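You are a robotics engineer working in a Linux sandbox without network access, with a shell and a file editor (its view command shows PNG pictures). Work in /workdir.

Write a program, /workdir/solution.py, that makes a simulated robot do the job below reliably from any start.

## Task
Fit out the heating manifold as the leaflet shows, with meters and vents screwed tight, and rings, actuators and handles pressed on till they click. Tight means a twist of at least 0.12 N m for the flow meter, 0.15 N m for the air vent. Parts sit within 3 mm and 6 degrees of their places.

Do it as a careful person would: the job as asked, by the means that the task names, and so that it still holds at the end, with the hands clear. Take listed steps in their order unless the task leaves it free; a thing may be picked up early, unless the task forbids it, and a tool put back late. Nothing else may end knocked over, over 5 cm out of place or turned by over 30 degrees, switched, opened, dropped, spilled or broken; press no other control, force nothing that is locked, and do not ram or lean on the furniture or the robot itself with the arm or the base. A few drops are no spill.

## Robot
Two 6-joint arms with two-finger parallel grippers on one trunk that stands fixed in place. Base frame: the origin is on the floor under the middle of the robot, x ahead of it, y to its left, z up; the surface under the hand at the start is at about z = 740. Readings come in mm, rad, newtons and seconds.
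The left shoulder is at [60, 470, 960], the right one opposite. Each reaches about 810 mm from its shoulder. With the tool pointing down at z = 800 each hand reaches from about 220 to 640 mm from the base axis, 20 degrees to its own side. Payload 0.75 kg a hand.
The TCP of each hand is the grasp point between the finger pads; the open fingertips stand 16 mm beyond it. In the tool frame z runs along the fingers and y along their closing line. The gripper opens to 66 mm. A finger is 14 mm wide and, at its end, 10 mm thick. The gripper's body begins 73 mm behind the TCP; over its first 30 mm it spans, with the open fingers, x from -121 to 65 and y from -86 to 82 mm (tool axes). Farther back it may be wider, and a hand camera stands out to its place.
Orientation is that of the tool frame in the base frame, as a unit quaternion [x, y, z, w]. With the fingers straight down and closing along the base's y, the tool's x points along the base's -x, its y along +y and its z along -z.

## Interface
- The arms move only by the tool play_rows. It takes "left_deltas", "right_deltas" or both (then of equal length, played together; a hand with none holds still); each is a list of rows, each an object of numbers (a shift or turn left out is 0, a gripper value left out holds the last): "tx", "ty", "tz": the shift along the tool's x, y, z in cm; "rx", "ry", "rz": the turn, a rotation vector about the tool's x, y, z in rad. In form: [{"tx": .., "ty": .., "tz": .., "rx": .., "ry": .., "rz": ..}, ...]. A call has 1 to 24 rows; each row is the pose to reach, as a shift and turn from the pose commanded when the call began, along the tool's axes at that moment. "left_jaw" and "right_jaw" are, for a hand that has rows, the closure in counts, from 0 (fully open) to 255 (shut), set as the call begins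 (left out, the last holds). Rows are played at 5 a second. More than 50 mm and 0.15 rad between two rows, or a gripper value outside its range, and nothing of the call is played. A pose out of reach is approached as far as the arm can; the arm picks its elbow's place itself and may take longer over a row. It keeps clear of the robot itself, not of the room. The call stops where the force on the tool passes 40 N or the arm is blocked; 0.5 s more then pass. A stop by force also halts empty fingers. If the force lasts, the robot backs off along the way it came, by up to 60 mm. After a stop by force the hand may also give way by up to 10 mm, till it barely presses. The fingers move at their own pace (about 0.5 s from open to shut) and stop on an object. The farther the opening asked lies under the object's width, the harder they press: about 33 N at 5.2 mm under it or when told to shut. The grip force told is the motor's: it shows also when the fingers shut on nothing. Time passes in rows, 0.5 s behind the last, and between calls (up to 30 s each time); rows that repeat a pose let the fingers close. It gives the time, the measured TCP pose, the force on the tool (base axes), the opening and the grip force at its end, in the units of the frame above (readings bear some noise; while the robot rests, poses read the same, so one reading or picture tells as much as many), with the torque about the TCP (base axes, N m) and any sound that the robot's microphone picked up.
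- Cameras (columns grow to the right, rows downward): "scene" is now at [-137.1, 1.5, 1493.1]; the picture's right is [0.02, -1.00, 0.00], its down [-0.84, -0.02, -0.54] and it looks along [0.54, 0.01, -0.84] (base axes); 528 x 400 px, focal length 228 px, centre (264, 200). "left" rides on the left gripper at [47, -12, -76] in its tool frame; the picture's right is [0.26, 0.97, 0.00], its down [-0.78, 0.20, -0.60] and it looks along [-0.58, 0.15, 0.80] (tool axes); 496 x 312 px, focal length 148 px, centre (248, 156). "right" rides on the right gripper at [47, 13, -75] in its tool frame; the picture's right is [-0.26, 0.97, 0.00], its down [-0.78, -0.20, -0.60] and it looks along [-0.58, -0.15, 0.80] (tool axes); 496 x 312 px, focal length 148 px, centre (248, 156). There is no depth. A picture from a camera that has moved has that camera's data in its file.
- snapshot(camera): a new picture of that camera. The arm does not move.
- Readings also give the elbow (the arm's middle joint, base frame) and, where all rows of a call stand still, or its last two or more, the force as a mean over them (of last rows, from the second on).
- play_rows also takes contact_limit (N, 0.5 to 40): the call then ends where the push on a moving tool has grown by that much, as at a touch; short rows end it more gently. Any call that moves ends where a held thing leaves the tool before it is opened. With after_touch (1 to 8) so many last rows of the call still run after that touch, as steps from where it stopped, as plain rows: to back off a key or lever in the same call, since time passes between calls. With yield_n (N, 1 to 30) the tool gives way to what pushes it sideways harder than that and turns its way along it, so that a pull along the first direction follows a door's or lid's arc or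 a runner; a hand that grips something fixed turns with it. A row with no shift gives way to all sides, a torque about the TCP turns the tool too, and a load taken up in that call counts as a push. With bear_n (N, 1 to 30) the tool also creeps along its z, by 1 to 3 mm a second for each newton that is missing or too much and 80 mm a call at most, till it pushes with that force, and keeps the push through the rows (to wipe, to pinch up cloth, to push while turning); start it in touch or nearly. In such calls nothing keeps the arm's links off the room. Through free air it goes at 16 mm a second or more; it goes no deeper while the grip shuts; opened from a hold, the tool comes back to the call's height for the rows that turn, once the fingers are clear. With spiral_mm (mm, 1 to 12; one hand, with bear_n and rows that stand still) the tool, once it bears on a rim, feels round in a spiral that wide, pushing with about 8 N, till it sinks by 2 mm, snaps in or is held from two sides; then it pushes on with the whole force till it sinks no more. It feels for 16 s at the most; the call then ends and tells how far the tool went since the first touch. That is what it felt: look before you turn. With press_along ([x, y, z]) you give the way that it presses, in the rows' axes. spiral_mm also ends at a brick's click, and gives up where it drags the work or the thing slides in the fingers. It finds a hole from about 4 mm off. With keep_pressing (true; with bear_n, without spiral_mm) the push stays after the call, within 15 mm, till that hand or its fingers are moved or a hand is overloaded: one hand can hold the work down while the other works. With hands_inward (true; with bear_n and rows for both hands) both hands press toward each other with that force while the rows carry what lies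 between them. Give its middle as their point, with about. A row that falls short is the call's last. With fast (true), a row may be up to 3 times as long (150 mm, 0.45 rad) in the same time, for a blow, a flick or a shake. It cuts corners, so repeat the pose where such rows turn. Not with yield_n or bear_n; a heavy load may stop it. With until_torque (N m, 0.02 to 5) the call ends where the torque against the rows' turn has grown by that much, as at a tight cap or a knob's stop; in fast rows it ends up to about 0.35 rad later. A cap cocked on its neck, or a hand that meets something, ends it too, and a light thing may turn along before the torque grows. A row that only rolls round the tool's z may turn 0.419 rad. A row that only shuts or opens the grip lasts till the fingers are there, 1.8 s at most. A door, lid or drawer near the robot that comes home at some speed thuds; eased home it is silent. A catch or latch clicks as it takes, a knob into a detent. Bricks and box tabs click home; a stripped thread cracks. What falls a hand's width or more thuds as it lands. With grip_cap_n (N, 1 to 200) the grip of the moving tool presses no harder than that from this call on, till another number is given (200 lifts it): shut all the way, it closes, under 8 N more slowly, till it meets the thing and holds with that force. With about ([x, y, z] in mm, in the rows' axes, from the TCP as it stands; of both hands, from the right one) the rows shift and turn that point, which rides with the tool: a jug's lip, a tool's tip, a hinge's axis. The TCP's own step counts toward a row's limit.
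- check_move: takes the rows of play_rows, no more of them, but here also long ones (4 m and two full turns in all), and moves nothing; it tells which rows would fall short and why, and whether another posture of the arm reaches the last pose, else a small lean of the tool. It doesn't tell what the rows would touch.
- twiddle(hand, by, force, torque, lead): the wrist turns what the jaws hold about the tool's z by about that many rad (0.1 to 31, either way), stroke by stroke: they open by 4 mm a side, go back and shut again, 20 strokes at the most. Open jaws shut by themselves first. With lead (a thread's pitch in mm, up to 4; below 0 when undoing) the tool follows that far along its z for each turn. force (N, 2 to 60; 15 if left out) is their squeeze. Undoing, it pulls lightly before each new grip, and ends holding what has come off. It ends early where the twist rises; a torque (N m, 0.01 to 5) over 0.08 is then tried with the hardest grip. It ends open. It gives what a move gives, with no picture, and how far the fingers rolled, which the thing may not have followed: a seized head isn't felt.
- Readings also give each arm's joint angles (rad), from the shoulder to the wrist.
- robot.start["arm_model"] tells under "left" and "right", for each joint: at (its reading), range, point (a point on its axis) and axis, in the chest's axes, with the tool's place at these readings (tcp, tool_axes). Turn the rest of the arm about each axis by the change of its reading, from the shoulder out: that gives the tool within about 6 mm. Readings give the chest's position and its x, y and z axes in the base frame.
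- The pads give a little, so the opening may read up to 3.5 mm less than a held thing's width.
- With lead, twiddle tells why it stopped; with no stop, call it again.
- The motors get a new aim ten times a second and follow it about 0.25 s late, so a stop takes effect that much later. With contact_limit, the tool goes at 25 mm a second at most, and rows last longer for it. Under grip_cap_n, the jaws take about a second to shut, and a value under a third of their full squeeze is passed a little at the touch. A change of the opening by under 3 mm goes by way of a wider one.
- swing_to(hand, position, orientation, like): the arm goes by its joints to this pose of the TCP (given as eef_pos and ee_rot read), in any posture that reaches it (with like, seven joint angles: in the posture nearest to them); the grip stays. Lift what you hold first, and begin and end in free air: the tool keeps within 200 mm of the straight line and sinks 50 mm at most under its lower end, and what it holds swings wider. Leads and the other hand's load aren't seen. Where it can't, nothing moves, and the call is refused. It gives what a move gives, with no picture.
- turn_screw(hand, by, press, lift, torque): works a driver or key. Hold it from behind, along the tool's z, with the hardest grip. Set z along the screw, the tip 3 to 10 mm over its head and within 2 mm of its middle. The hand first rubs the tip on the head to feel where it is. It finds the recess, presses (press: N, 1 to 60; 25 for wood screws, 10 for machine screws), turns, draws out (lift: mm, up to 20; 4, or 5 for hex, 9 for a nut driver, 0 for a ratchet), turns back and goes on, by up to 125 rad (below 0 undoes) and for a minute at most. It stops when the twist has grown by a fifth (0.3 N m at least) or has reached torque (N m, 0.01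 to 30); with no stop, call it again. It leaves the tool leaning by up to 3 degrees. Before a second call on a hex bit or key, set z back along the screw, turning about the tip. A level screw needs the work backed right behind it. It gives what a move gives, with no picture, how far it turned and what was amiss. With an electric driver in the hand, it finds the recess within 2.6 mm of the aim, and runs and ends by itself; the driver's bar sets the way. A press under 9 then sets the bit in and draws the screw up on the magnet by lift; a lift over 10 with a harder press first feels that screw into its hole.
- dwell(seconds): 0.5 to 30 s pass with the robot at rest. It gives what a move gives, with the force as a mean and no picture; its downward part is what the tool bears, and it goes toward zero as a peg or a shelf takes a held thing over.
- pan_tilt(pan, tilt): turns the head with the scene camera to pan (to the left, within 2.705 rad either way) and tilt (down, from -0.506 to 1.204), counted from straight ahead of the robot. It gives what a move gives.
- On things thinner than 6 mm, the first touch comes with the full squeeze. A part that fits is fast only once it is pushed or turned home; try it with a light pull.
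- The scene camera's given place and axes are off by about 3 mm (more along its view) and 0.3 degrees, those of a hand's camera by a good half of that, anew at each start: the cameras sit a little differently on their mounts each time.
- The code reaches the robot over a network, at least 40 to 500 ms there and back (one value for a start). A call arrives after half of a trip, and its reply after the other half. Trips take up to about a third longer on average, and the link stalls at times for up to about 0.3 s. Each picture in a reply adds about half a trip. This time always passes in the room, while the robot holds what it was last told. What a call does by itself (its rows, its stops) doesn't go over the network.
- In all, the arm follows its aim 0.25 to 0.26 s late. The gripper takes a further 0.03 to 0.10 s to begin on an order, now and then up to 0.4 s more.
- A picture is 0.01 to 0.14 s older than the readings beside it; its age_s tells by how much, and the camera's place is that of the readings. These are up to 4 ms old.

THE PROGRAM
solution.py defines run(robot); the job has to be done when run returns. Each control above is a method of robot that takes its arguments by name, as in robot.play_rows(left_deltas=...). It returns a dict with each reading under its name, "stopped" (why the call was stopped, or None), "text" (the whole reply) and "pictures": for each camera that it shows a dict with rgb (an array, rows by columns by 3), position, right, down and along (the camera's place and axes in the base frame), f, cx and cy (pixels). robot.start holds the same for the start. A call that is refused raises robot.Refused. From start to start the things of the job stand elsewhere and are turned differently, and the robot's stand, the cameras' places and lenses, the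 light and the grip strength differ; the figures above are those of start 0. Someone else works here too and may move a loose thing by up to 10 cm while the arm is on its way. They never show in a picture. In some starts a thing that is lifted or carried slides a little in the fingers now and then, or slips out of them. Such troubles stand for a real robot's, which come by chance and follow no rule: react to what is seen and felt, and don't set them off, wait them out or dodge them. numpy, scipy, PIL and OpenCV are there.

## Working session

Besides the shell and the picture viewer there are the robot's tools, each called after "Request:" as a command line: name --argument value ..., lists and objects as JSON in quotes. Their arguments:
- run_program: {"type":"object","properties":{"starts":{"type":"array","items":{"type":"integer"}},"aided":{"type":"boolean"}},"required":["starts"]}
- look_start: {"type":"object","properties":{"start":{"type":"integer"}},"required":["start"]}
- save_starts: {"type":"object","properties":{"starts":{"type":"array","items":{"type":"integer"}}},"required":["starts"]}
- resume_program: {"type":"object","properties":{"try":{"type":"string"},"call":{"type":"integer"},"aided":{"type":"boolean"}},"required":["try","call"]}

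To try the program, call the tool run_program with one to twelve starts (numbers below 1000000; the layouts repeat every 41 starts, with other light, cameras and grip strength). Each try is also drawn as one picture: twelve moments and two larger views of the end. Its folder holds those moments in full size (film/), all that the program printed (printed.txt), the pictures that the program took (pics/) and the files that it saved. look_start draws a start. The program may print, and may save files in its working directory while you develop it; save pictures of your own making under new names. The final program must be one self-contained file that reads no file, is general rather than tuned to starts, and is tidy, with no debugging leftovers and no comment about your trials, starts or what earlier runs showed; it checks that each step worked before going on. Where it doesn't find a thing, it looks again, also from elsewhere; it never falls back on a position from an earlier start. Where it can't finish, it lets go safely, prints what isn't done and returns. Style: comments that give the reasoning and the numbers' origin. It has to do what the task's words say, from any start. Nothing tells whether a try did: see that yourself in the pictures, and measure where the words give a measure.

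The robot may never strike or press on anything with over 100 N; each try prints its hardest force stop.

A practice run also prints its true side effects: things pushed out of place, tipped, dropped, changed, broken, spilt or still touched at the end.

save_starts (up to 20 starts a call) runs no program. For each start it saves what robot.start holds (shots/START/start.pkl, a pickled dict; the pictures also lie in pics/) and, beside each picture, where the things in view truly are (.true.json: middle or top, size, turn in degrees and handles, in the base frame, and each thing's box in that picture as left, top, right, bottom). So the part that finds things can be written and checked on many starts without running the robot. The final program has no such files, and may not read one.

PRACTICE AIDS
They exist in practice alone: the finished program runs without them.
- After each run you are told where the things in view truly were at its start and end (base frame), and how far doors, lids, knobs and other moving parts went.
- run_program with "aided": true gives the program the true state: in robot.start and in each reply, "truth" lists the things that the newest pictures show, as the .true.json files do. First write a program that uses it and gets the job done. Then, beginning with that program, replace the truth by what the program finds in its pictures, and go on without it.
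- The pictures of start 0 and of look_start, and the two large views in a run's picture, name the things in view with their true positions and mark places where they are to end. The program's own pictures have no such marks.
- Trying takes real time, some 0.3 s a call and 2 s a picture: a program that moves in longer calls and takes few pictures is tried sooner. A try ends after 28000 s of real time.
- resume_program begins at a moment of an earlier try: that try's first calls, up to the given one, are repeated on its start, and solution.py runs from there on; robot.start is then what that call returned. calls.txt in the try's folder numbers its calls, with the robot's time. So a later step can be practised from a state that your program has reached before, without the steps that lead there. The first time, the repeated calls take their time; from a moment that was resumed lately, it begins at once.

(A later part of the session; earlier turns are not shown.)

```bash
cd /workdir; cat src/g_plan.py
```

```text
from f_scene import *  # DEV

# ---------------------------------------------------------------- room for the hand

def box_points(low, high, step):
    """Points on the faces of a box."""
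    axes = [np.linspace(a, b, int(np.ceil((b - a) / step)) + 1) for a, b in zip(low, high)]
    grid = np.stack(np.meshgrid(*axes), -1).reshape(-1, 3)
    return grid[((grid == low) | (grid == high)).any(1)]


# The gripper in the tool frame. Fingers: shut, but thickened by the least play of 3.5 mm a side.
# Body: the rail, the hand's camera, the housing on the other side, and the wrist.
FINGERS = np.array([[x, side * y, z] for z in (16, 11, 5, -2, -10, -19, -29, -40, -51, -62, -73) for side in (-1, 1)
                    for x in finger_half_width(z) * np.linspace(-1, 1, 3 if z > -5 else 5)
                    for y in (0.01, 3.5 + finger_thickness(z))], np.float32)
BODY = np.vstack([box_points(np.array(low), np.array(high), 24) for low, high in (
    ((-20, -84, -80), (20, 84, PALM)), ((35, -22, -73), (58, 22, -72)), ((64, -22, -90), (65, 22, -83)),
    ((-103, -24, -95), (-38, 24, -94)), ((-121, -24, -135), (-120, 24, -116)),
    ((-38, -35, -225), (32, 35, -90)))]).astype(np.float32)
BODY = BODY[np.unique(np.round(BODY / 12), axis=0, return_index=True)[1]]


def finger_points(tools, widths):
    """The fingers at these poses, set for parts of these widths."""
    tools = tools.astype(np.float32)
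    spread = (np.asarray(widths)[..., None] / 2 * tools[..., :3, 1]).astype(np.float32)
    return apply(tools, FINGERS) + np.sign(FINGERS[:, 1:2]) * spread[..., None, :]


class Heights:
    """A plan of how high things stand, 1 mm a cell, widened by several margins."""

    CORNER, SHAPE = np.array([100, -850]), (780, 1600)
    MARGINS = (1.5, 3.5, 5.5, 8.5, 16.5)
    PLAY = (3.5, 4.5, 5.5, 7.0)      # how far beside a part each finger opens, for each of the first four
    TRAVEL_FLOOR = TABLE_Z + 98      # over a flow meter on the board, in case one has been moved

    def __init__(self, solids):
        plan = np.full(self.SHAPE, 10 * TABLE_Z, np.uint16)      # in tenths of a millimetre
        for solid in sorted(solids, key=lambda s: s[:, 2].max()):
            outline = cv2.convexHull(np.round(16 * (solid[:, :2] - self.CORNER)[:, ::-1]).astype(np.int32))
            cv2.fillConvexPoly(plan, outline, round(10 * solid[:, 2].max()), shift=4)
        self.plans = [cv2.dilate(plan, np.ones((3, 3)))]
        for step in np.diff(self.MARGINS).astype(int):
            disc = norm(pixel_grid((-step, -step), (2 * step + 1,) * 2)) < step + 0.4
            self.plans.append(cv2.dilate(self.plans[-1], disc.astype(np.uint8)))

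    def cells(self, points):
        rows, columns = (np.clip(points[..., k] + np.float32(0.5 - self.CORNER[k]), 0, self.SHAPE[k] - 1).astype(np.int32) for k in (0, 1))
        return rows * self.SHAPE[1] + columns

    def gap(self, points, level):
        """How far a set of points (last but one axis) stays above everything."""
        return (points[..., 2] - np.float32(0.1) * self.plans[level].take(self.cells(points))).min(-1)

    def room(self, tools, widths):
        """For each pose the number of margins (0 to 4) by which the fingers pass; 0 if the body doesn't."""
        room = np.zeros(len(tools), int)
        left = np.flatnonzero(self.gap(apply(tools.astype(np.float32), BODY), 3) > 6)
        fingers = finger_points(tools[left], np.broadcast_to(widths, len(tools))[left])
        for level in range(4):
            free = self.gap(fingers, level) > 1.2
            left, fingers = left[free], fingers[free]
            room[left] += 1
        return room

    def free_to_travel(self, tools, arm):
        """Whether the hand and its load keep well clear of everything at these poses."""
        points = [finger_points(tools, arm.opening), apply(tools, BODY)]
        if arm.load:
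            points.append(apply(tools @ arm.load.pose, arm.load.kind.points))
        points = np.concatenate(points, -2)
        return (self.gap(points, 4) > 14) & (points[..., 2].min(-1) > self.TRAVEL_FLOOR)

    def spots(self, radius, table_edge):
        """Places on the table or the board with level ground within a radius, and how far that reaches."""
        plan = self.plans[0][::4, ::4]
        level = (cv2.morphologyEx(plan, cv2.MORPH_GRADIENT, np.ones((2, 2))) == 0) & (plan < 10 * (TABLE_Z + BOARD_HEIGHT + 1))
        level[:max(0, int(table_edge + 10 - self.CORNER[0]) // 4)] = False
        reach = 4 * cv2.distanceTransform(level.astype(np.uint8), cv2.DIST_L2, 5)
        cells = np.argwhere(reach > radius)
        return np.column_stack([4 * cells + self.CORNER, plan[tuple(cells.T)] / 10]), reach[tuple(cells.T)]


# ---------------------------------------------------------------- grasps and plans
#
# Plans are compared by a cost in which 1 is about as bad as leaning the hand by 45 degrees.

class Grasps:
    """The ways to hold a kind of part: tool poses in its frame, the widths held, and their costs.

    The fingers close across the part's axis and may come at any angle to it. Held at 45 degrees,
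    a lying part is brought upright by leaning the hand over from one side to the other.
    """

    def __init__(self, kind):
        found = []
        x, z = np.meshgrid(np.arange(-27, 27.1), np.arange(0.25, kind.length, 0.5) - kind.length / 2)
        # A handle may be held across its thickness, at the hub or on a wing, or by the wings' ends.
        for across, aside in ((0, 0), (0, -21), (0, 21), (1, 0)) if kind.winged else ((1, 0),):
            # How far the part stands out toward a finger, over the plane in which the finger lies.
            relief = np.zeros_like(x)
            for s in kind.stack:
                half = s[across] * (np.abs(x) < s[1 - across]) if kind.winged else np.sqrt(np.maximum(s[0] ** 2 - x ** 2, 0))
                relief = np.maximum(relief, half * (z > s[-2]) * (z < s[-1]))
            points, relief = np.column_stack([x[relief > 0], 0 * x[relief > 0], z[relief > 0]]), relief[relief > 0]
            side = pose(np.zeros(3), turn((1 - across) * np.pi / 2 * EZ))
            for slant, hold, depth in itertools.product(range(-144, 145, 8), kind.holds, (0, 4, 8, 11, 14.5)):
                along = turn(slant * DEG * EY) @ -EZ
                tool = tool_pose(aside * EX + (hold - kind.length / 2) * EZ - depth * along, along, EY)
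                u, _, w = apply(inverse(tool), points).T
                inside = np.minimum(FINGER_TIP - w, finger_half_width(w) - np.abs(u))
                half = relief[inside > -1.5].max()
                touched = (inside > 0.5) & (w > -10) & (relief > half - 0.15)
                if not touched.any() or w.min() < PALM + 14:
                    continue
                # A short line of contact lets the part swivel, and one near the pad's rim may be missed.
                line, margin = np.ptp(points[touched, 2]), inside[touched].max()
                if line >= 5 and margin >= 2.4:
                    # Thin stems and wings, a handle's span and a hexagon's corners are poor holds.
                    poor = half > 25 or half < 5 or (kind is METER and half > 12)
                    found.append((side @ tool, 2 * half, 0.25 * max(0, 6 - margin) + 0.15 * max(0, 9 - line)
                                  + 0.01 * abs(hold - kind.holds[0]) + 0.8 * poor + 0.05 * abs(aside)))
        self.tools, self.widths, self.costs = map(np.array, zip(*found))


def rate(arms, heights, tools, widths, rise):
    """Each arm's cost of working at these tool poses; inf where the hand can't, or can't leave by the shift rise."""
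    costs = np.full((len(arms), len(tools)), np.inf)
    lean, skew = np.arccos(np.clip(-tools[:, 2, 2], -1, 1)), np.abs(tools[:, 2, 1])
    left = np.flatnonzero((lean < 58 * DEG) & (skew < 0.7))
    for arm, row in zip(arms, costs):
        q = np.stack([arm.joints(tools[left]), arm.joints(shifted(tools[left], rise))])
        # Leave the joints some room for corrections, more so where the elbow or the wrist is nearly straight.
        slack = np.minimum(q - JOINT_LOW, JOINT_HIGH - q).min((0, 2))
        straight = np.minimum(q[..., 2] - 0.4, q[..., 4] - 0.28).min(0)
        strain = np.maximum(0, 1 - straight / 0.45) + 0.15 * np.abs(q[0, :, 3]) + 0.04 * np.abs(q[0, :, 5])
        row[left] = np.where((slack > 0.05) & (straight > 0), strain, np.inf)
    left = np.flatnonzero(np.isfinite(costs).any(0))
    room = heights.room(tools[left], np.broadcast_to(widths, len(tools))[left])
    costs[:, left] += np.array([np.inf, 2.5, 1.0, 0.3, 0.0])[room] + (lean[left] / (45 * DEG)) ** 2 + 1.5 * skew[left]
    return costs


def frames_of(kind, placed):
    """All the poses in which a part would look as it does at this one."""
    frames = placed @ kind.symmetries
    return np.concatenate([frames, frames @ pose(np.zeros(3), turn(np.pi * EY))]) if kind is RING else frames


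class Plan:
    """To take a thing with an arm by a grasp and put it on the seat, or else at the pose rest."""

    def __init__(self, cost, thing, arm, grasp, frame, rest=None):
        self.cost, self.thing, self.arm, self.grasp, self.frame, self.rest = cost, thing, arm, grasp, frame, rest


class Planner:
    DETOUR = 2.5         # setting a part down and taking it up again

    def __init__(self, scene, arms):
        self.scene, self.arms = scene, arms
        self.grasps = {kind: Grasps(kind) for kind in KINDS}

    def options(self, heights, kind, placed, rise=60 * EZ):
        """For each arm and grasp, the least cost of holding a part at this pose, and the frame that gives it."""
        grasps, frames = self.grasps[kind], frames_of(kind, placed)
        tools, widths = (frames[:, None] @ grasps.tools).reshape(-1, 4, 4), np.tile(grasps.widths, len(frames))
        table = rate(self.arms, heights, tools, widths, rise).reshape(len(self.arms), len(frames), -1)
        return table.min(1), frames[table.argmin(1)]

    def rise_from(self, seat):
        """From where a part comes to its seat: along its axis, and from above."""
        return self.scene.seat_pose(seat)[:3, 2] * (seat.entry + seat.guide + 15) + 25 * EZ

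    def resting_places(self, heights, kind, tilts, avoid=None):
        """(cost, pose) for setting a part down: where both arms get at it, and where either does with ease."""
        places = []
        for tilt in tilts:
            upright = tilt in (0, 180)
            spots, reach = heights.spots(12 + (kind.radius if upright else norm(kind.points).max()), self.scene.table_edge)
            # Near the table's edge a part might roll off, and near the manifold it would be in the way.
            costs = np.maximum(60 - reach, 0) / 40 + np.maximum(self.scene.table_edge + 90 - spots[:, 0], 0) / 50
            costs[~self.scene.in_work_area(spots) | (apply(inverse(self.scene.manifold.pose), spots)[:, 0] > -235)] = np.inf
            if avoid is not None:
                costs[norm(spots[:, :2] - avoid[:2]) < 110] = np.inf
            # An upright hand works best from 330 to 530 mm from its shoulder.
            stretch = [(np.maximum(np.abs(norm(spots[:, :2] - arm.shoulder[:2]) - 430) - 100, 0) / 90) ** 2 for arm in self.arms]
            for strain in [sum(stretch)] * (6 if upright else 2) + stretch * (2 if upright else 1):
                if not np.isfinite(costs).any():
                    break
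                best = np.argmin(costs + strain)
                for azimuth in np.arange(0, 180 if upright else 360, 30) if kind.winged or not upright else (0,):
                    rotation = turn(azimuth * DEG * EZ) @ turn(tilt * DEG * EY)
                    places.append((costs[best] + kind.rests[tilt], pose(spots[best] + kind.lowest(rotation) * EZ, rotation)))
                costs[norm(spots - spots[best]) < 35] = np.inf
        return places

    def plan(self, thing, seat, aside=None):
        """The first step of the best way to get a thing onto a seat, or None; with aside, it is set down away from there."""
        kind, holding = thing.kind, self.grasps[thing.kind].costs
        heights = Heights(self.scene.solids(without=thing))
        taking, frames = self.options(heights, kind, thing.pose)
        if np.isinf(taking).all():
            return None
        fitting = holding + self.options(Heights(self.scene.solids(without=thing, bare=seat)), kind,
                                         self.scene.seat_pose(seat), self.rise_from(seat))[0]
        total, rests = taking + (fitting if aside is None else np.inf), np.full(taking.shape, None)
        places, tables = [], []
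        # Resting places are dear to rate, so each batch is only tried if the plan is still poor.
        for batch, good in (([0], self.DETOUR), ([tilt for tilt in kind.rests if tilt], 2 * self.DETOUR + 2)):
            if total.min() < fitting.min() + good + 0.5:
                break
            more = self.resting_places(heights, kind, batch, aside)
            places, tables = places + more, tables + [self.options(heights, kind, rest)[0] for _, rest in more]
            if not places:
                continue
            onward, table = fitting, np.array(tables)
            for _ in range(3):      # the cost from having it in hand, with up to three more stops
                from_place = (table + onward).min((1, 2)) + [cost for cost, _ in places] + self.DETOUR
                by_place = table + holding + from_place[:, None, None]
                onward = np.minimum(fitting, by_place.min(0))
            better = taking + by_place.min(0) < total
            total, rests = np.where(better, taking + by_place.min(0), total), np.where(better, by_place.argmin(0), rests)
        best = np.unravel_index(total.argmin(), total.shape)
        if np.isinf(total[best]):
            return None
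        return Plan(total[best], thing, self.arms[best[0]], best[1], frames[best], None if rests[best] is None else places[rests[best]][1])
```

```bash
cd /workdir; cat src/f_scene.py
```

```text
from e_net import *  # DEV

# ---------------------------------------------------------------- what is where

def misfit(difference, weight):
    """Squared length of a difference, in spreads."""
    return difference @ weight @ difference


def loosened(weight, spread):
    return np.linalg.inv(np.linalg.inv(weight) + spread ** 2 * np.eye(3))


def robust_mean(values, weights, start):
    """The weighted mean of vectors near start, and its weight; those some spreads off count little."""
    mean = start
    for _ in range(4):
        shares = [weight / (1 + misfit(value - mean, weight) / 8) for value, weight in zip(values, weights)]
        mean = np.linalg.solve(sum(shares), sum(share @ value for share, value in zip(shares, values)))
    return mean, sum(shares)


class Thing(Sighting):
    """Something that has been sighted, with its pose from all its sightings."""

    def __init__(self, sighting, scene):
        super().__init__(sighting.mark, sighting.middle, sighting.axis, sighting.wing)
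        self.kind = KINDS[self.mark] if self.mark < PORT else None
        self.scene, self.sightings, self.belief = scene, [], 0.0
        self.add(sighting)

    def add(self, sighting):
        self.sightings = sorted(self.sightings, key=lambda s: -np.trace(s.weight))[:11] + [sighting]
        self.belief = min(self.belief + sighting.seen, 4.0)
        self.middle, self.weight = robust_mean([s.middle for s in self.sightings], [s.weight for s in self.sightings], self.middle)
        self.fuse_axes()
        if self.kind:
            self.rest()

    def fuse_axes(self):
        """One picture may show a part end for end, so this starts from the axis that most agree with."""
        def agreeing(axis, other):
            return -axis if self.kind is RING and axis @ other < 0 else axis

        def support(candidate):
            return sum(np.trace(s.axis_weight) ** 0.5 * np.exp(-(angle(agreeing(s.axis, candidate.axis), candidate.axis) / 0.35) ** 2)
                       for s in self.sightings)

        best = max(self.sightings, key=support)
        axis, self.axis_weight = robust_mean([agreeing(s.axis, best.axis) for s in self.sightings],
                                             [s.axis_weight for s in self.sightings], best.axis)
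        self.axis = agreeing(unit(axis), EZ)
        if is_winged(self.mark):
            self.wing = np.linalg.eigh(sum(np.trace(s.weight) * np.outer(s.wing, s.wing) for s in self.sightings))[1][:, 2]

    def rest(self):
        """Sharpens the pose by what holds the part up: a picture tells height less well than the flat table does."""
        tilt = angle(self.axis, EZ) / DEG
        floors, level = self.scene.floors_at(self.middle, self.kind.radius + 2)
        # Only these tilts are stable on level ground; in a sleeve or at an edge others are, too.
        nearest = min([0, 180] + list(self.kind.rests), key=lambda rest: abs(rest - tilt))
        if abs(nearest - tilt) < (12 if level else 4):
            self.axis = unit(self.axis * [1, 1, 0] + 1e-9 * EX) * np.sin(nearest * DEG) + EZ * np.cos(nearest * DEG)
        if is_winged(self.mark) and abs(self.wing[2]) < 0.12:
            self.wing = unit(self.wing * [1, 1, 0])
        covariance = np.linalg.inv(self.weight)
        gap = min((floor + self.kind.lowest(self.pose[:3, :3]) - self.middle[2] for floor in floors), key=abs)
        variance = covariance[2, 2] + (0.5 if level else 1.0) ** 2
        if abs(gap) < 1.5 + 2.5 * variance ** 0.5:
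            self.middle = self.middle + covariance[2] * gap / variance
            self.weight = self.weight + np.outer(EZ, EZ) / (variance - covariance[2, 2])

    @property
    def pose(self):
        """A round part's y is taken level, as fingers can best close on it that way."""
        return tool_pose(self.middle, self.axis, self.wing if is_winged(self.mark) else np.cross(EZ, self.axis) + 1e-6 * EY)

    def doubt(self, spread=2.0, axis_spread=0.1):
        """Boils the sightings down to one loose one, so that the next pictures decide."""
        self.sightings = [Sighting(self.mark, self.middle, self.axis, self.wing, spread, axis_spread)]
        self.weight = self.sightings[0].weight


class Fixture:
    """The manifold or the board: a known pattern of marks, standing on the table at some x, y and yaw."""

    def __init__(self, marks):
        self.marks, self.state, self.weight = marks, None, None

    @property
    def pose(self):
        return pose([*self.state[:2], TABLE_Z], turn(self.state[2] * EZ))

    def find(self, things, least):
        """Tries every yaw with every thing as every mark of its class; keeps the pose that explains the most."""
        pairs = [(thing, local) for thing in things for mark, local in self.marks
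                 if thing.mark == mark and abs(thing.middle[2] - TABLE_Z - local[2]) < 10]
        if len(pairs) < least:
            return False
        seen, local = np.array([t.middle[:2] for t, _ in pairs]), np.array([local for _, local in pairs])
        worth = np.array([min(thing.belief, 3) for thing, _ in pairs])
        best = (0,)
        for yaw in np.arange(0, 360, 1.5) * DEG:
            origins = seen - (local @ turn(yaw * EZ).T)[:, :2]
            distances = norm(origins[:, None] - origins)
            scores = np.exp(-(distances / 5) ** 2) @ worth
            if scores.max() > best[0]:
                best = scores.max(), [*origins[scores.argmax()], yaw], distances[scores.argmax()] < 7
        if np.sum(best[2]) < least:
            return False
        self.state, self.weight = np.array(best[1]), np.diag([0.01, 0.01, 100.0])
        self.update([pair for pair, agrees in zip(pairs, best[2]) if agrees])
        return True

    def update(self, pairs):
        """Takes in (sighting, where that lies in the fixture's frame) pairs; returns how many agree."""
        before, weight, agreeing = self.state, self.weight, 0
        for _ in range(5):
            weight, pull, agreeing = self.weight.copy(), self.weight @ (before - self.state), 0
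            for sighting, local in pairs:
                lever = self.pose[:3, :3] @ local
                miss = sighting.middle - self.pose[:3, 3] - lever
                slope = np.column_stack([EX, EY, np.cross(EZ, lever)])
                off = misfit(miss, sighting.weight)
                share = slope.T @ sighting.weight / (1 + off / 6)
                weight, pull, agreeing = weight + share @ slope, pull + share @ miss, agreeing + (off < 20)
            self.state = self.state + np.linalg.solve(weight, pull)
        self.weight = weight
        return agreeing

    def doubt(self, spread):
        """It may have shifted by this much, and turned by as much at 150 mm from its middle."""
        self.weight = np.linalg.inv(np.linalg.inv(self.weight) + np.diag([spread, spread, spread / 150]) ** 2)


class Scene:
    """Keeps track of the manifold, the board, the loose parts and whatever else is in the way."""

    def __init__(self):
        self.eyes, self.seats = Eyes(), leaflet_steps()
        self.manifold, self.board = Fixture(MANIFOLD_MARKS), Fixture(BOARD_MARKS)
        self.things = []
        self.table_edge = 0.0      # x of the table's near edge
        self.manifold_marks_seen = 0

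    @property
    def located(self):
        return self.manifold.state is not None and self.board.state is not None

    def parts(self, kind=None):
        """The loose parts, the surest first."""
        return sorted((t for t in self.things if t.kind and kind in (None, t.kind)), key=lambda t: -t.belief)

    def forget(self, thing):
        self.things = [t for t in self.things if t is not thing]

    def expect(self, kind, placed):
        """Notes a part that has just been set down."""
        sighting = Sighting(kind.index, placed[:3, 3], placed[:3, 2], placed[:3, 1], 2.0, 0.1)
        sighting.seen = 2.0
        self.things.append(Thing(sighting, self))

    def seat_pose(self, seat):
        return self.manifold.pose @ seat.local

    def floors_at(self, point, radius):
        """The heights on which a part at this point may rest, and whether the ground there is level and bare."""
        if self.board.state is None:
            return (TABLE_Z, TABLE_Z + BOARD_HEIGHT), False
        local = apply(inverse(self.board.pose), [point])[0]
        outside = np.max(np.abs(local[:2]) - BOARD_HALF)
        floors = [TABLE_Z] * int(outside > -radius) + [TABLE_Z + BOARD_HEIGHT] * int(outside < 4)
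        by_sleeve = any(np.hypot(local[0] - x, local[1] - y) < r + radius for x, y, r, _ in SLEEVES)
        return floors, len(floors) == 1 and not by_sleeve

    def in_work_area(self, points):
        """The kit's own stretch of the table: from 75 mm past the manifold to 230 mm past the board."""
        return ((apply(inverse(self.manifold.pose), points)[..., 0] < 205)
                & np.all(apply(inverse(self.board.pose), points)[..., :2] < [330, 400], -1))

    def plausible(self, sighting):
        """Whether a sighting can be what it is taken for, rather than a print on the leaflet or a fitted part."""
        height = sighting.middle[2] - TABLE_Z
        if sighting.seen < 0.5 or not -25 < height < 215:
            return False
        if not self.located or sighting.mark >= PORT:
            return True
        local = apply(inverse(self.manifold.pose), [sighting.middle])[0]
        on_manifold = abs(local[0] + 40) < 185 and abs(local[1]) < 80
        if any(seat.filled and norm(local - seat.middle) < (22 if seat.kind.index == sighting.mark else 12) for seat in self.seats):
            return False
        return self.in_work_area([sighting.middle])[0] and (height < 75 or on_manifold)

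    def manifold_marks(self):
        """The marks that are not covered, and the fitted parts that show well, as (class, pose in the manifold's frame)."""
        filled = [seat for seat in self.seats if seat.filled]
        marks = [(mark, pose(local, swing(EZ, EX) if mark in (INLET, PLUG) else np.eye(3))) for mark, local in MANIFOLD_MARKS
                 if all(norm((local - seat.middle)[:2]) > 10 for seat in filled)]
        return marks + [(seat.kind.index, seat.local) for seat in filled if seat.done and seat.kind not in (RING, INSERT)]

    def observe(self, view, search=True):
        """Takes in a picture. Without search, only the manifold is looked at."""
        if self.located:
            self.manifold_marks_seen = self.follow(view, self.manifold, self.manifold_marks())
            if search:
                self.follow(view, self.board, [(mark, pose(local)) for mark, local in BOARD_MARKS])
        if not search:
            return
        expected = [t for t in self.things if view.shows(t.middle, 420) and (t.kind or t.mark >= PACK or not self.located)]
        proposed = [p for p in self.eyes.propose(view) if not PORT <= p.mark <= SLEEVE or not self.located]
        for guess in proposed:
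            if PORT <= guess.mark <= PACK:
                guess.axis = -EY if guess.mark in (INLET, PLUG) else EZ
        guesses = [s for s in self.eyes.refine(view, proposed + expected, 1) if s.seen > 0.1]
        sightings = []
        for s in sorted(self.eyes.refine(view, guesses, 2), key=lambda s: s.blur):
            ray = unit(s.middle - view.eye)
            held = view.load and norm(s.middle - (view.tool @ view.load.pose)[:3, 3]) < 35
            if self.plausible(s) and not held and not any(o.mark == s.mark and norm(np.cross(o.middle - s.middle, ray)) < 9 for o in sightings):
                sightings.append(s)
        unseen = list(expected)
        for s in sightings:
            offs = [misfit(s.middle - t.middle, np.linalg.inv(np.linalg.inv(s.weight) + np.linalg.inv(t.weight) + 2 * np.eye(3)))
                    if t.mark == s.mark else np.inf for t in self.things]
            if offs and min(offs) < 20:
                thing = self.things[np.argmin(offs)]
                thing.add(s)
                unseen = [t for t in unseen if t is not thing]
            else:
                self.things.append(Thing(s, self))
        for thing in unseen:
            if not view.hides(thing.middle):
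                # A close look from above counts most; from afar, other parts may be in the way.
                thing.belief -= np.interp(norm((thing.middle - view.eye) * [1.6, 1.6, 1]), [220, 480], [2.0, 0.3])
        self.tidy()

    def follow(self, view, fixture, marks):
        """Corrects a fixture's pose by those of its marks that the picture shows."""
        marks = [(mark, local, fixture.pose @ local) for mark, local in marks]
        marks = [m for m in marks if view.shows(m[2][:3, 3], 330) and not view.hides(m[2][:3, 3])]
        sightings = self.eyes.refine(view, [Sighting(mark, t[:3, 3], t[:3, 2], t[:3, 1]) for mark, _, t in marks])
        fixture.doubt(0.3)
        return fixture.update([(s, m[1][:3, 3]) for s, m in zip(sightings, marks) if s.seen > 0.6])

    def tidy(self):
        """Drops what is no longer believed in, and the less certain of two parts in one place."""
        kept = []
        for thing in sorted(self.things, key=lambda t: -t.belief):
            if thing.belief > 0.2 and not any(norm(thing.middle - t.middle) < 10 and (t.mark == thing.mark or t.kind and thing.kind)
                                              for t in kept):
                kept.append(thing)
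        self.things = kept

    def locate(self):
        """Finds the manifold and the board among the marks sighted so far."""
        if self.manifold.find(self.things, 6) and self.board.find(self.things, 4):
            for thing in self.things:
                thing.seen = 1.0
            self.things = [t for t in self.things if not PORT <= t.mark <= SLEEVE and self.plausible(t)]
            for thing in self.parts():
                thing.rest()
        return self.located

    def solids(self, without=None, bare=None):
        """Everything that the hands must keep clear of, less one thing and what the part on the seat bare will cover."""
        stand = [block((0, 195), (-900, 900), (0, 840)), block((0, 130), (-250, 250), (0, 1600))]
        if not self.located:
            # Nothing is known yet: anything may stand as high as the bare manifold, and a leaflet behind it.
            return np.concatenate([stand, [block((0, 900), (-900, 900), (0, TABLE_Z + 135))],
                                   apply(pose([540, 900, TABLE_Z], turn(-np.pi / 2 * EZ)), LEAFLET_SOLIDS * [4.3, 1, 1])])
        manifold, board = self.manifold.pose, self.board.pose
        groups = [stand, apply(manifold, MANIFOLD_SOLIDS), apply(board, BOARD_SOLIDS),
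                  # The neighbouring jobs on both sides.
                  apply(manifold, [block((205, 900), (-300, 500), (0, 130))]),
                  apply(board, [block((-300, 500), (400, 900), (0, 30)), block((225, 500), (400, 900), (0, 280))])]
        groups += [apply(self.seat_pose(seat), seat.kind.solids) for seat in self.seats if seat.filled]
        corners = [t for t in self.things if t.mark == CORNER and t.belief > 1.5 and abs(t.axis[1]) > 0.8]
        for corner in corners:
            along = unit(corner.axis * [1, 1, 0])
            back = np.cross(EZ, along) * np.sign(np.cross(EZ, along)[0])
            groups.append(apply(pose([*corner.middle[:2], TABLE_Z], np.column_stack([along, back, EZ])), LEAFLET_SOLIDS))
        if not any(self.in_work_area([corner.middle])[0] for corner in corners):
            # The leaflet was not made out: take it to stand right behind the manifold and the board.
            groups.append(apply(manifold @ pose([-470, 150, 0]), LEAFLET_SOLIDS * [1.7, 1, 1]))
        for thing in self.things:
            if thing.kind and thing is not without:
                groups.append(apply(thing.pose, thing.kind.solids))
            elif thing.mark == PACK and thing.belief > 1.5:
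                groups.append([post(43, 0, TABLE_Z + 20, thing.middle[:2])])
        solids = np.concatenate(groups)
        if bare is None:
            return solids
        cover = np.abs(apply(bare.local, bare.kind.points) - bare.middle).max(0)[:2] + 1
        return solids[np.any(np.abs(apply(inverse(manifold), solids) - bare.middle)[..., :2] > cover, (1, 2))]
```

```bash
cd /workdir; cat src/b_arm.py src/a_base.py
```

```text
from a_base import *  # DEV

# ---------------------------------------------------------------- the arms

# Link lengths, read off robot.start["arm_model"].
UPPER_ARM = np.array([60.0, 0.0, 300.0])
FOREARM = 300.0
WRIST_TO_TCP = 199.7
MOVING_JOINTS = [0, 1, 3, 4, 5, 6]     # the third of the seven readings is always 0
JOINT_LOW = np.array([-2.9, -1.7, 0.30, -2.9, -1.75, -2.95])
JOINT_HIGH = np.array([2.9, 1.19, 3.0, 2.9, 2.15, 2.95])

# Measured with free moves all over the table: a joint ends SAG rad per N m of gravity torque past
# its command, and STICTION rad short of it in the direction in which it last moved.
SAG = np.array([0.0, 3.2, 2.5, 15.0, 12.0, 0.0]) * 1e-3
STICTION = np.array([3.3, 12.0, 8.0, 3.0, 2.0, 6.0]) * 1e-3

FULL_OPENING = 66.0
FINGER_TIP = 16.0                      # along the tool's z
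PALM = -73.0

# Spread of an arm's unknowns from start to start: joint zeros (rad), tilt of its foot (rad),
# shift of its foot (mm), shift (mm) and turn (rad) of its camera on the mount.
CALIBRATION_SPREAD = np.array([0.02] * 3 + [0.035] * 3 + [0.01] * 2 + [1.5] * 3 + [1.5] * 3 + [0.004] * 3)


def finger_half_width(z):
    """A finger at the tool's z: 14 wide and 10 thick at its tip, and growing toward its root."""
    return np.minimum(7 + 0.36 * (FINGER_TIP - z), 29)


def finger_thickness(z):
    return np.clip(3 + 0.45 * (FINGER_TIP - z), 10, 28)


def spin(axis, angles):
    """Rotation matrices about the y axis (1) or the z axis (2)."""
    c, s = np.cos(angles), np.sin(angles)
    i, j = (2, 0) if axis == 1 else (0, 1)
    r = np.zeros(np.shape(angles) + (3, 3))
    r[..., axis, axis], r[..., i, i], r[..., j, j], r[..., j, i], r[..., i, j] = 1, c, c, s, -s
    return r


class Kinematics:
    """One arm's geometry: as the robot reckons it ("nominal") and as it truly is."""

    def __init__(self, side, shoulder, mount):
        self.sign = 1.0 if side == "right" else -1.0     # the left arm's roll joints are mirrored
        self.shoulder = np.asarray(shoulder, float)
        self.mount = mount                               # the camera's given pose in the tool frame
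        self.calibrate(np.zeros(len(CALIBRATION_SPREAD)))

    def calibrate(self, unknowns):
        self.unknowns = unknowns
        self.zeros = unknowns[:6]
        tilt = turn([*unknowns[6:8], 0])
        self.foot = pose(self.shoulder + unknowns[8:11] - tilt @ self.shoulder, tilt)
        self.true_mount = pose(self.mount[:3, 3] + unknowns[11:14], turn(unknowns[14:17]) @ self.mount[:3, :3])

    def links(self, q):
        """Nominal elbow, wrist and tool pose."""
        q = np.asarray(q)
        upper = spin(2, self.sign * q[..., 0]) @ spin(1, q[..., 1])
        elbow = self.shoulder + upper @ UPPER_ARM
        fore = upper @ spin(1, q[..., 2])
        wrist = elbow + FOREARM * fore[..., 2]
        tool = fore @ spin(2, self.sign * q[..., 3]) @ spin(1, q[..., 4]) @ spin(2, self.sign * q[..., 5])
        return elbow, wrist, pose(wrist + WRIST_TO_TCP * tool[..., 2], tool)

    def nominal(self, q):
        return self.links(q)[2]

    def nominal_joints(self, t):
        """Joint angles (elbow up, wrist bent down) for nominal poses; NaN out of reach."""
        w = t[..., :3, 3] - WRIST_TO_TCP * t[..., :3, 2] - self.shoulder
        upper, crook = norm(UPPER_ARM), np.arctan2(UPPER_ARM[0], UPPER_ARM[2])
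        cosine = (np.sum(w * w, -1) - upper ** 2 - FOREARM ** 2) / (2 * upper * FOREARM)
        bend = np.arccos(np.where(np.abs(cosine) <= 1, cosine, np.nan))
        waist = np.arctan2(w[..., 1], w[..., 0])
        shoulder = (np.arctan2(norm(w[..., :2]), w[..., 2]) - crook
                    - np.arctan2(FOREARM * np.sin(bend), upper + FOREARM * np.cos(bend)))
        m = np.swapaxes(spin(2, waist) @ spin(1, shoulder + bend + crook), -1, -2) @ t[..., :3, :3]
        return np.stack([self.sign * waist, shoulder, bend + crook,
                         self.sign * np.arctan2(m[..., 1, 2], m[..., 0, 2]),
                         np.arccos(np.clip(m[..., 2, 2], -1, 1)),
                         self.sign * np.arctan2(m[..., 2, 1], -m[..., 2, 0])], -1)

    def true(self, q):
        """Where the tool truly is at these readings."""
        return self.foot @ self.nominal(q + self.zeros)

    def joints(self, t):
        """The readings at which the tool truly has these poses."""
        return self.nominal_joints(inverse(self.foot) @ t) - self.zeros

    def reaches(self, t):
        """Whether poses lie in the joints' ranges, away from the wrist's straight (singular) posture."""
        q = self.joints(t)
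        return np.all((q >= JOINT_LOW) & (q <= JOINT_HIGH), -1) & (q[..., 4] > 0.25)

    def camera(self, q):
        """Where the hand's camera truly is at these readings."""
        return self.true(q) @ self.true_mount

    def sharpen(self, q, t, angle_spread=6e-4):
        """Joint readings are coarse (steps of 1.5 mrad); the nominal pose t read with them (to 0.1 mm) refines them."""
        poses = self.nominal(q + np.vstack([np.zeros(6), 1e-5 * np.eye(6)]))
        misses = np.hstack([(poses[:, :3, 3] - t[:3, 3]) / 0.1, rotvec(poses[:, :3, :3] @ t[:3, :3].T) / angle_spread])
        slope = (misses[1:] - misses[0]) / 1e-5
        return q - np.linalg.solve(slope @ slope.T + np.eye(6) / 6e-4 ** 2, slope @ misses[0])

    def sag(self, q):
        """How far gravity pulls the joints past their commands (link masses of about 0.8, 0.5, 0.9 kg)."""
        elbow, wrist, tool = self.links(q)
        hand = wrist + 80 * tool[..., :3, 2]
        upper, fore = self.shoulder + 0.7 * (elbow - self.shoulder), elbow + 0.43 * (wrist - elbow)
        pitch = heading(self.sign * np.asarray(q)[..., 0] + np.pi / 2)
        roll = unit(wrist - elbow)

        def torque(axis, pivot, *masses):
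            return sum(np.sum(np.cross(at - pivot, -9.81e-3 * kg * EZ) * axis, -1) for kg, at in masses)

        shoulder = torque(pitch, self.shoulder, (0.8, upper), (0.5, fore), (0.9, hand))
        return SAG * np.stack([0 * shoulder, shoulder, torque(pitch, elbow, (0.5, fore), (0.9, hand)),
                               torque(self.sign * roll, wrist, (0.9, hand)),
                               torque(unit(np.cross(roll, tool[..., :3, 2])), wrist, (0.9, hand)), 0 * shoulder], -1)


def given_camera(picture):
    axes = np.array([picture["right"], picture["down"], picture["along"]]).T
    return pose(picture["position"], Rotation.from_matrix(axes).as_matrix())


def given_tool(reply, side):
    return pose(reply[side + "_eef_pos"], Rotation.from_quat(reply[side + "_ee_rot"]).as_matrix())


class View:
    """A hand camera's picture with the readings that place it."""

    def __init__(self, arm, picture):
        self.arm, self.opening, self.load = arm, arm.opening, arm.load
        self.rgb = np.asarray(picture["rgb"])
        self.f = picture["f"]
        self.centre = np.array([picture["cx"], picture["cy"]]) - 0.5     # pixel centres lie at whole numbers
        self.q = arm.sharpen(arm.q, given_camera(picture) @ inverse(arm.mount), 1e-4)
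        self.place()

    def place(self):
        self.camera = self.arm.camera(self.q)
        self.tool = self.arm.true(self.q)
        self.eye = self.camera[:3, 3]

    def project(self, points):
        """Pixels and depths of points."""
        local = (np.asarray(points) - self.eye) @ self.camera[:3, :3]
        depth = local[..., 2]
        return local[..., :2] / np.maximum(depth, 1e-3)[..., None] * self.f + self.centre, depth

    def rays(self, pixels):
        xy = (np.asarray(pixels) - self.centre) / self.f
        return unit(np.concatenate([xy, np.ones_like(xy[..., :1])], -1) @ self.camera[:3, :3].T)

    def shows(self, point, within):
        pixel, depth = self.project(point)
        return depth > 0 and norm(point - self.eye) < within and np.all(np.abs(pixel - self.centre) < self.centre - 5)

    def hides(self, point):
        """Whether a finger, or what the fingers hold, is in front of a point."""
        sight = apply(inverse(self.tool), self.eye + np.arange(20, 150, 5)[:, None] * unit(point - self.eye))
        x, y, z = np.abs(sight[:, 0]), np.abs(sight[:, 1]) - self.opening / 2, sight[:, 2]
        if np.any((z < FINGER_TIP + 3) & (x < finger_half_width(z) + 3) & (y > -3) & (y < finger_thickness(z) + 3)):
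            return True
        return self.load is not None and self.load.contains(sight).any()


class Arm(Kinematics):
    """Moves one arm to true poses, making up for its sag and friction."""

    def __init__(self, robot, side):
        chest = np.array(robot.start["chest position"]).round()
        super().__init__(side, chest + robot.start["arm_model"][side]["point"][1],
                         inverse(given_tool(robot.start, side)) @ given_camera(robot.start["pictures"][side]))
        self.robot, self.side = robot, side
        self.jaw, self.load, self.clicked = 0, None, False
        self.read(robot.start)
        self.forget_command()

    def read(self, reply):
        self.reply = reply
        self.listen(reply)
        self.opening = reply[self.side + "_width"]
        self.force = np.array(reply[self.side + "_ft_force"])
        self.moment = np.array(reply[self.side + "_moment"])
        self.q = self.sharpen(np.array(reply[self.side + "_joint angles"])[MOVING_JOINTS], given_tool(reply, self.side))
        return reply

    def listen(self, reply):
        self.clicked |= any(sound in reply["text"].partition("heard")[2] for sound in ("snap", "click"))

    @property
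    def tool(self):
        return self.true(self.q)

    def forget_command(self):
        """After a stop the command is unknown; take the one that would hold the arm where it is."""
        self.command = self.q - self.sag(self.q)
        self.command_known = False

    def look(self):
        reply = self.robot.snapshot(camera=self.side)
        self.listen(reply)
        return View(self, reply["pictures"][self.side])

    def restate_command(self):
        """Rows count from the last command, so an unknown one is first replaced by the only absolute order there is."""
        if self.command_known:
            return
        t = self.nominal(self.command)
        self.read(self.robot.swing_to(hand=self.side, position=t[:3, 3].tolist(),
                                      orientation=Rotation.from_matrix(t[:3, :3]).as_quat().tolist(),
                                      like=np.insert(self.command, 2, 0).tolist()))
        self.command_known = not self.reply["stopped"]

    def rows(self, commands, pace=0.13, **options):
        """Plays joint commands, in rows of at most 45 mm and pace rad; returns why it was stopped, or None."""
        commands = np.vstack([self.command, commands])
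        distances, rotations = apart(self.nominal(commands[:-1]), self.nominal(commands[1:]))
        counts = np.maximum(distances / 45, rotations / pace).astype(int) + 1
        commands = np.vstack([np.linspace(a, b, count + 1)[1:] for a, b, count in zip(commands, commands[1:], counts)])
        per_call = min(24, int(3 / pace))     # a call's whole turn stays under half a turn
        for first in range(0, len(commands), per_call):
            batch = commands[first:first + per_call]
            rows = [dict(zip(("tx", "ty", "tz", "rx", "ry", "rz"), (*(t[:3, 3] / 10).tolist(), *rotvec(t[:3, :3]).tolist())))
                    for t in inverse(self.nominal(self.command)) @ self.nominal(batch)]
            self.read(self.robot.play_rows(**{self.side + "_deltas": rows, self.side + "_jaw": self.jaw}, **options))
            self.command = batch[-1]
            if self.reply["stopped"] or "bear_n" in options:
                self.forget_command()
                break
        return self.reply["stopped"]

    def follow(self, path, **options):
        """Takes the joints through a path of readings; returns why it was stopped, or None."""
        self.restate_command()
        path = np.asarray(path)
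        lead = STICTION * np.tanh(np.diff(np.vstack([self.q, path]), axis=0) / 0.001)
        commands = path - self.sag(path) + lead
        # The arm creeps on for most of a second; the last command is held, so that readings and pictures show it at rest.
        return self.rows(np.vstack([commands, commands[-1], commands[-1]]), **options)

    def line(self, goal, step=25.0):
        """Joint readings on the straight way to a pose, at most step mm and 0.1 rad apart."""
        distance, rotation = apart(self.tool, goal)
        count = max(1, int(np.ceil(max(distance / step, rotation / 0.1))))
        path = self.joints(between(self.tool, goal, np.arange(1, count + 1) / count))
        if not np.all(np.abs(np.diff(np.vstack([self.q, path]), axis=0)) < 0.6):
            raise Trouble("a pose is out of reach")
        return path

    def move(self, goal, step=25.0, **options):
        return self.follow(self.line(goal, step), **options)

    def settle(self, goal, along, tolerance=0.6):
        """Nudges the sticking joints until the tool is this close to a line through the goal."""
        q, last = self.line(goal)[-1], np.zeros(6)
        self.restate_command()
        for _ in range(5):
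            miss = self.tool[:3, 3] - goal[:3, 3]
            if norm(np.cross(miss, along)) < tolerance and abs(miss @ along) < 1.2 and apart(self.tool, goal)[1] < 0.012:
                return
            # A joint that has to start or turn back needs a lead for its friction; one that fell short just some more.
            short = np.where(np.abs(q - self.q) > 0.0012, q - self.q, 0)
            aim = np.where((short * last > 0) | (short == 0), self.command + 0.7 * short,
                           q - self.sag(q) + 0.9 * STICTION * np.sign(short))
            last = short
            if self.rows([aim] * 3):
                raise Trouble("a nudge was stopped: %s" % self.reply["stopped"])

    def roll(self, by, pace, **options):
        """Turns the tool about its z and leaves the other joints' commands alone; returns how far it went."""
        self.restate_command()
        before = self.q[5]
        self.rows(self.command + by * self.sign * np.eye(6)[5], pace, **options)
        return (self.q[5] - before) * self.sign

    def stay(self, count=1, **options):
        return self.rows(np.tile(self.command, (count, 1)), **options)

    def aim_jaws(self, opening):
        """Sets the opening that the fingers take during the next rows."""
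        self.jaw = int(round(np.clip(255 * (1 - opening / FULL_OPENING), 0, 255)))

    def grip(self, opening):
        self.aim_jaws(opening)
        self.stay()
import base64
import itertools
import zlib

import cv2
import numpy as np
from scipy.optimize import least_squares
from scipy.spatial.transform import Rotation

# Lengths are in mm, angles in rad, forces in N, all in the base frame.
TABLE_Z = 740.0
EX, EY, EZ = np.eye(3)
DEG = np.pi / 180


class Trouble(Exception):
    """A step did not work out; whoever catches this looks again and tries anew."""


def note(*words):
    """Reports progress."""
    print(*words)


# ---------------------------------------------------------------- geometry

def unit(v):
    v = np.asarray(v, float)
    return v / np.maximum(np.linalg.norm(v, axis=-1, keepdims=True), 1e-12)


def norm(v):
    return np.linalg.norm(v, axis=-1)


def turn(rotvec):
    """Rotation matrices from rotation vectors."""
    return Rotation.from_rotvec(rotvec).as_matrix()


def rotvec(matrix):
    return Rotation.from_matrix(matrix).as_rotvec()


def angle(a, b):
    """The angle between two directions."""
    return np.arctan2(norm(np.cross(a, b)), np.sum(np.multiply(a, b), -1))


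def swing(a, b):
    """The least rotation that takes direction a to direction b."""
    axis = np.cross(a, b)
    return turn(unit(axis if norm(axis) > 1e-9 else square_to(a)) * angle(a, b))


def square_to(a):
    """Some direction at right angles to a."""
    return unit(np.cross(a, EX if abs(a[0]) < 0.7 else EY))


def heading(azimuth):
    return np.stack([np.cos(azimuth), np.sin(azimuth), np.zeros_like(azimuth)], -1)


def pose(position=0.0, rotation=np.eye(3)):
    """4 x 4 poses from positions and rotation matrices; either may be a stack."""
    position, rotation = np.asarray(position, float), np.asarray(rotation)
    t = np.zeros(np.broadcast_shapes(position.shape[:-1], rotation.shape[:-2]) + (4, 4))
    t[..., :3, :3], t[..., :3, 3], t[..., 3, 3] = rotation, position, 1
    return t


def inverse(t):
    back = np.swapaxes(t[..., :3, :3], -1, -2)
    return pose(-(back @ t[..., :3, 3:])[..., 0], back)


def apply(t, points):
    return np.asarray(points) @ np.swapaxes(t[..., :3, :3], -1, -2) + t[..., None, :3, 3]


def shifted(t, shift):
    return pose(t[..., :3, 3] + shift, t[..., :3, :3])


def tool_pose(position, along, closing):
    """The pose of a tool whose fingers point along one direction and close along the other."""
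    z, y = np.broadcast_arrays(unit(along), closing)
    x = unit(np.cross(y, z))
    return pose(position, np.stack([x, np.cross(z, x), z], -1))


def pointing_down(position, yaw=0.0, lean=(0.0, 0.0)):
    """Fingers down, the hand's camera looking toward yaw; lean tips the fingers toward x and y."""
    t = tool_pose(position, -EZ, heading(yaw + np.pi / 2))
    return pose(position, turn([lean[1], -lean[0], 0]) @ t[:3, :3])


def between(a, b, fractions):
    """Poses on the straight way from pose a to pose b."""
    s = np.asarray(fractions, float)[:, None]
    return pose(a[:3, 3] + s * (b[:3, 3] - a[:3, 3]),
                a[:3, :3] @ turn(s * rotvec(a[:3, :3].T @ b[:3, :3])))


def apart(a, b):
    """Distance and angle between poses."""
    trace = np.sum(a[..., :3, :3] * b[..., :3, :3], (-1, -2))
    return norm(a[..., :3, 3] - b[..., :3, 3]), np.arccos(np.clip((trace - 1) / 2, -1, 1))
```

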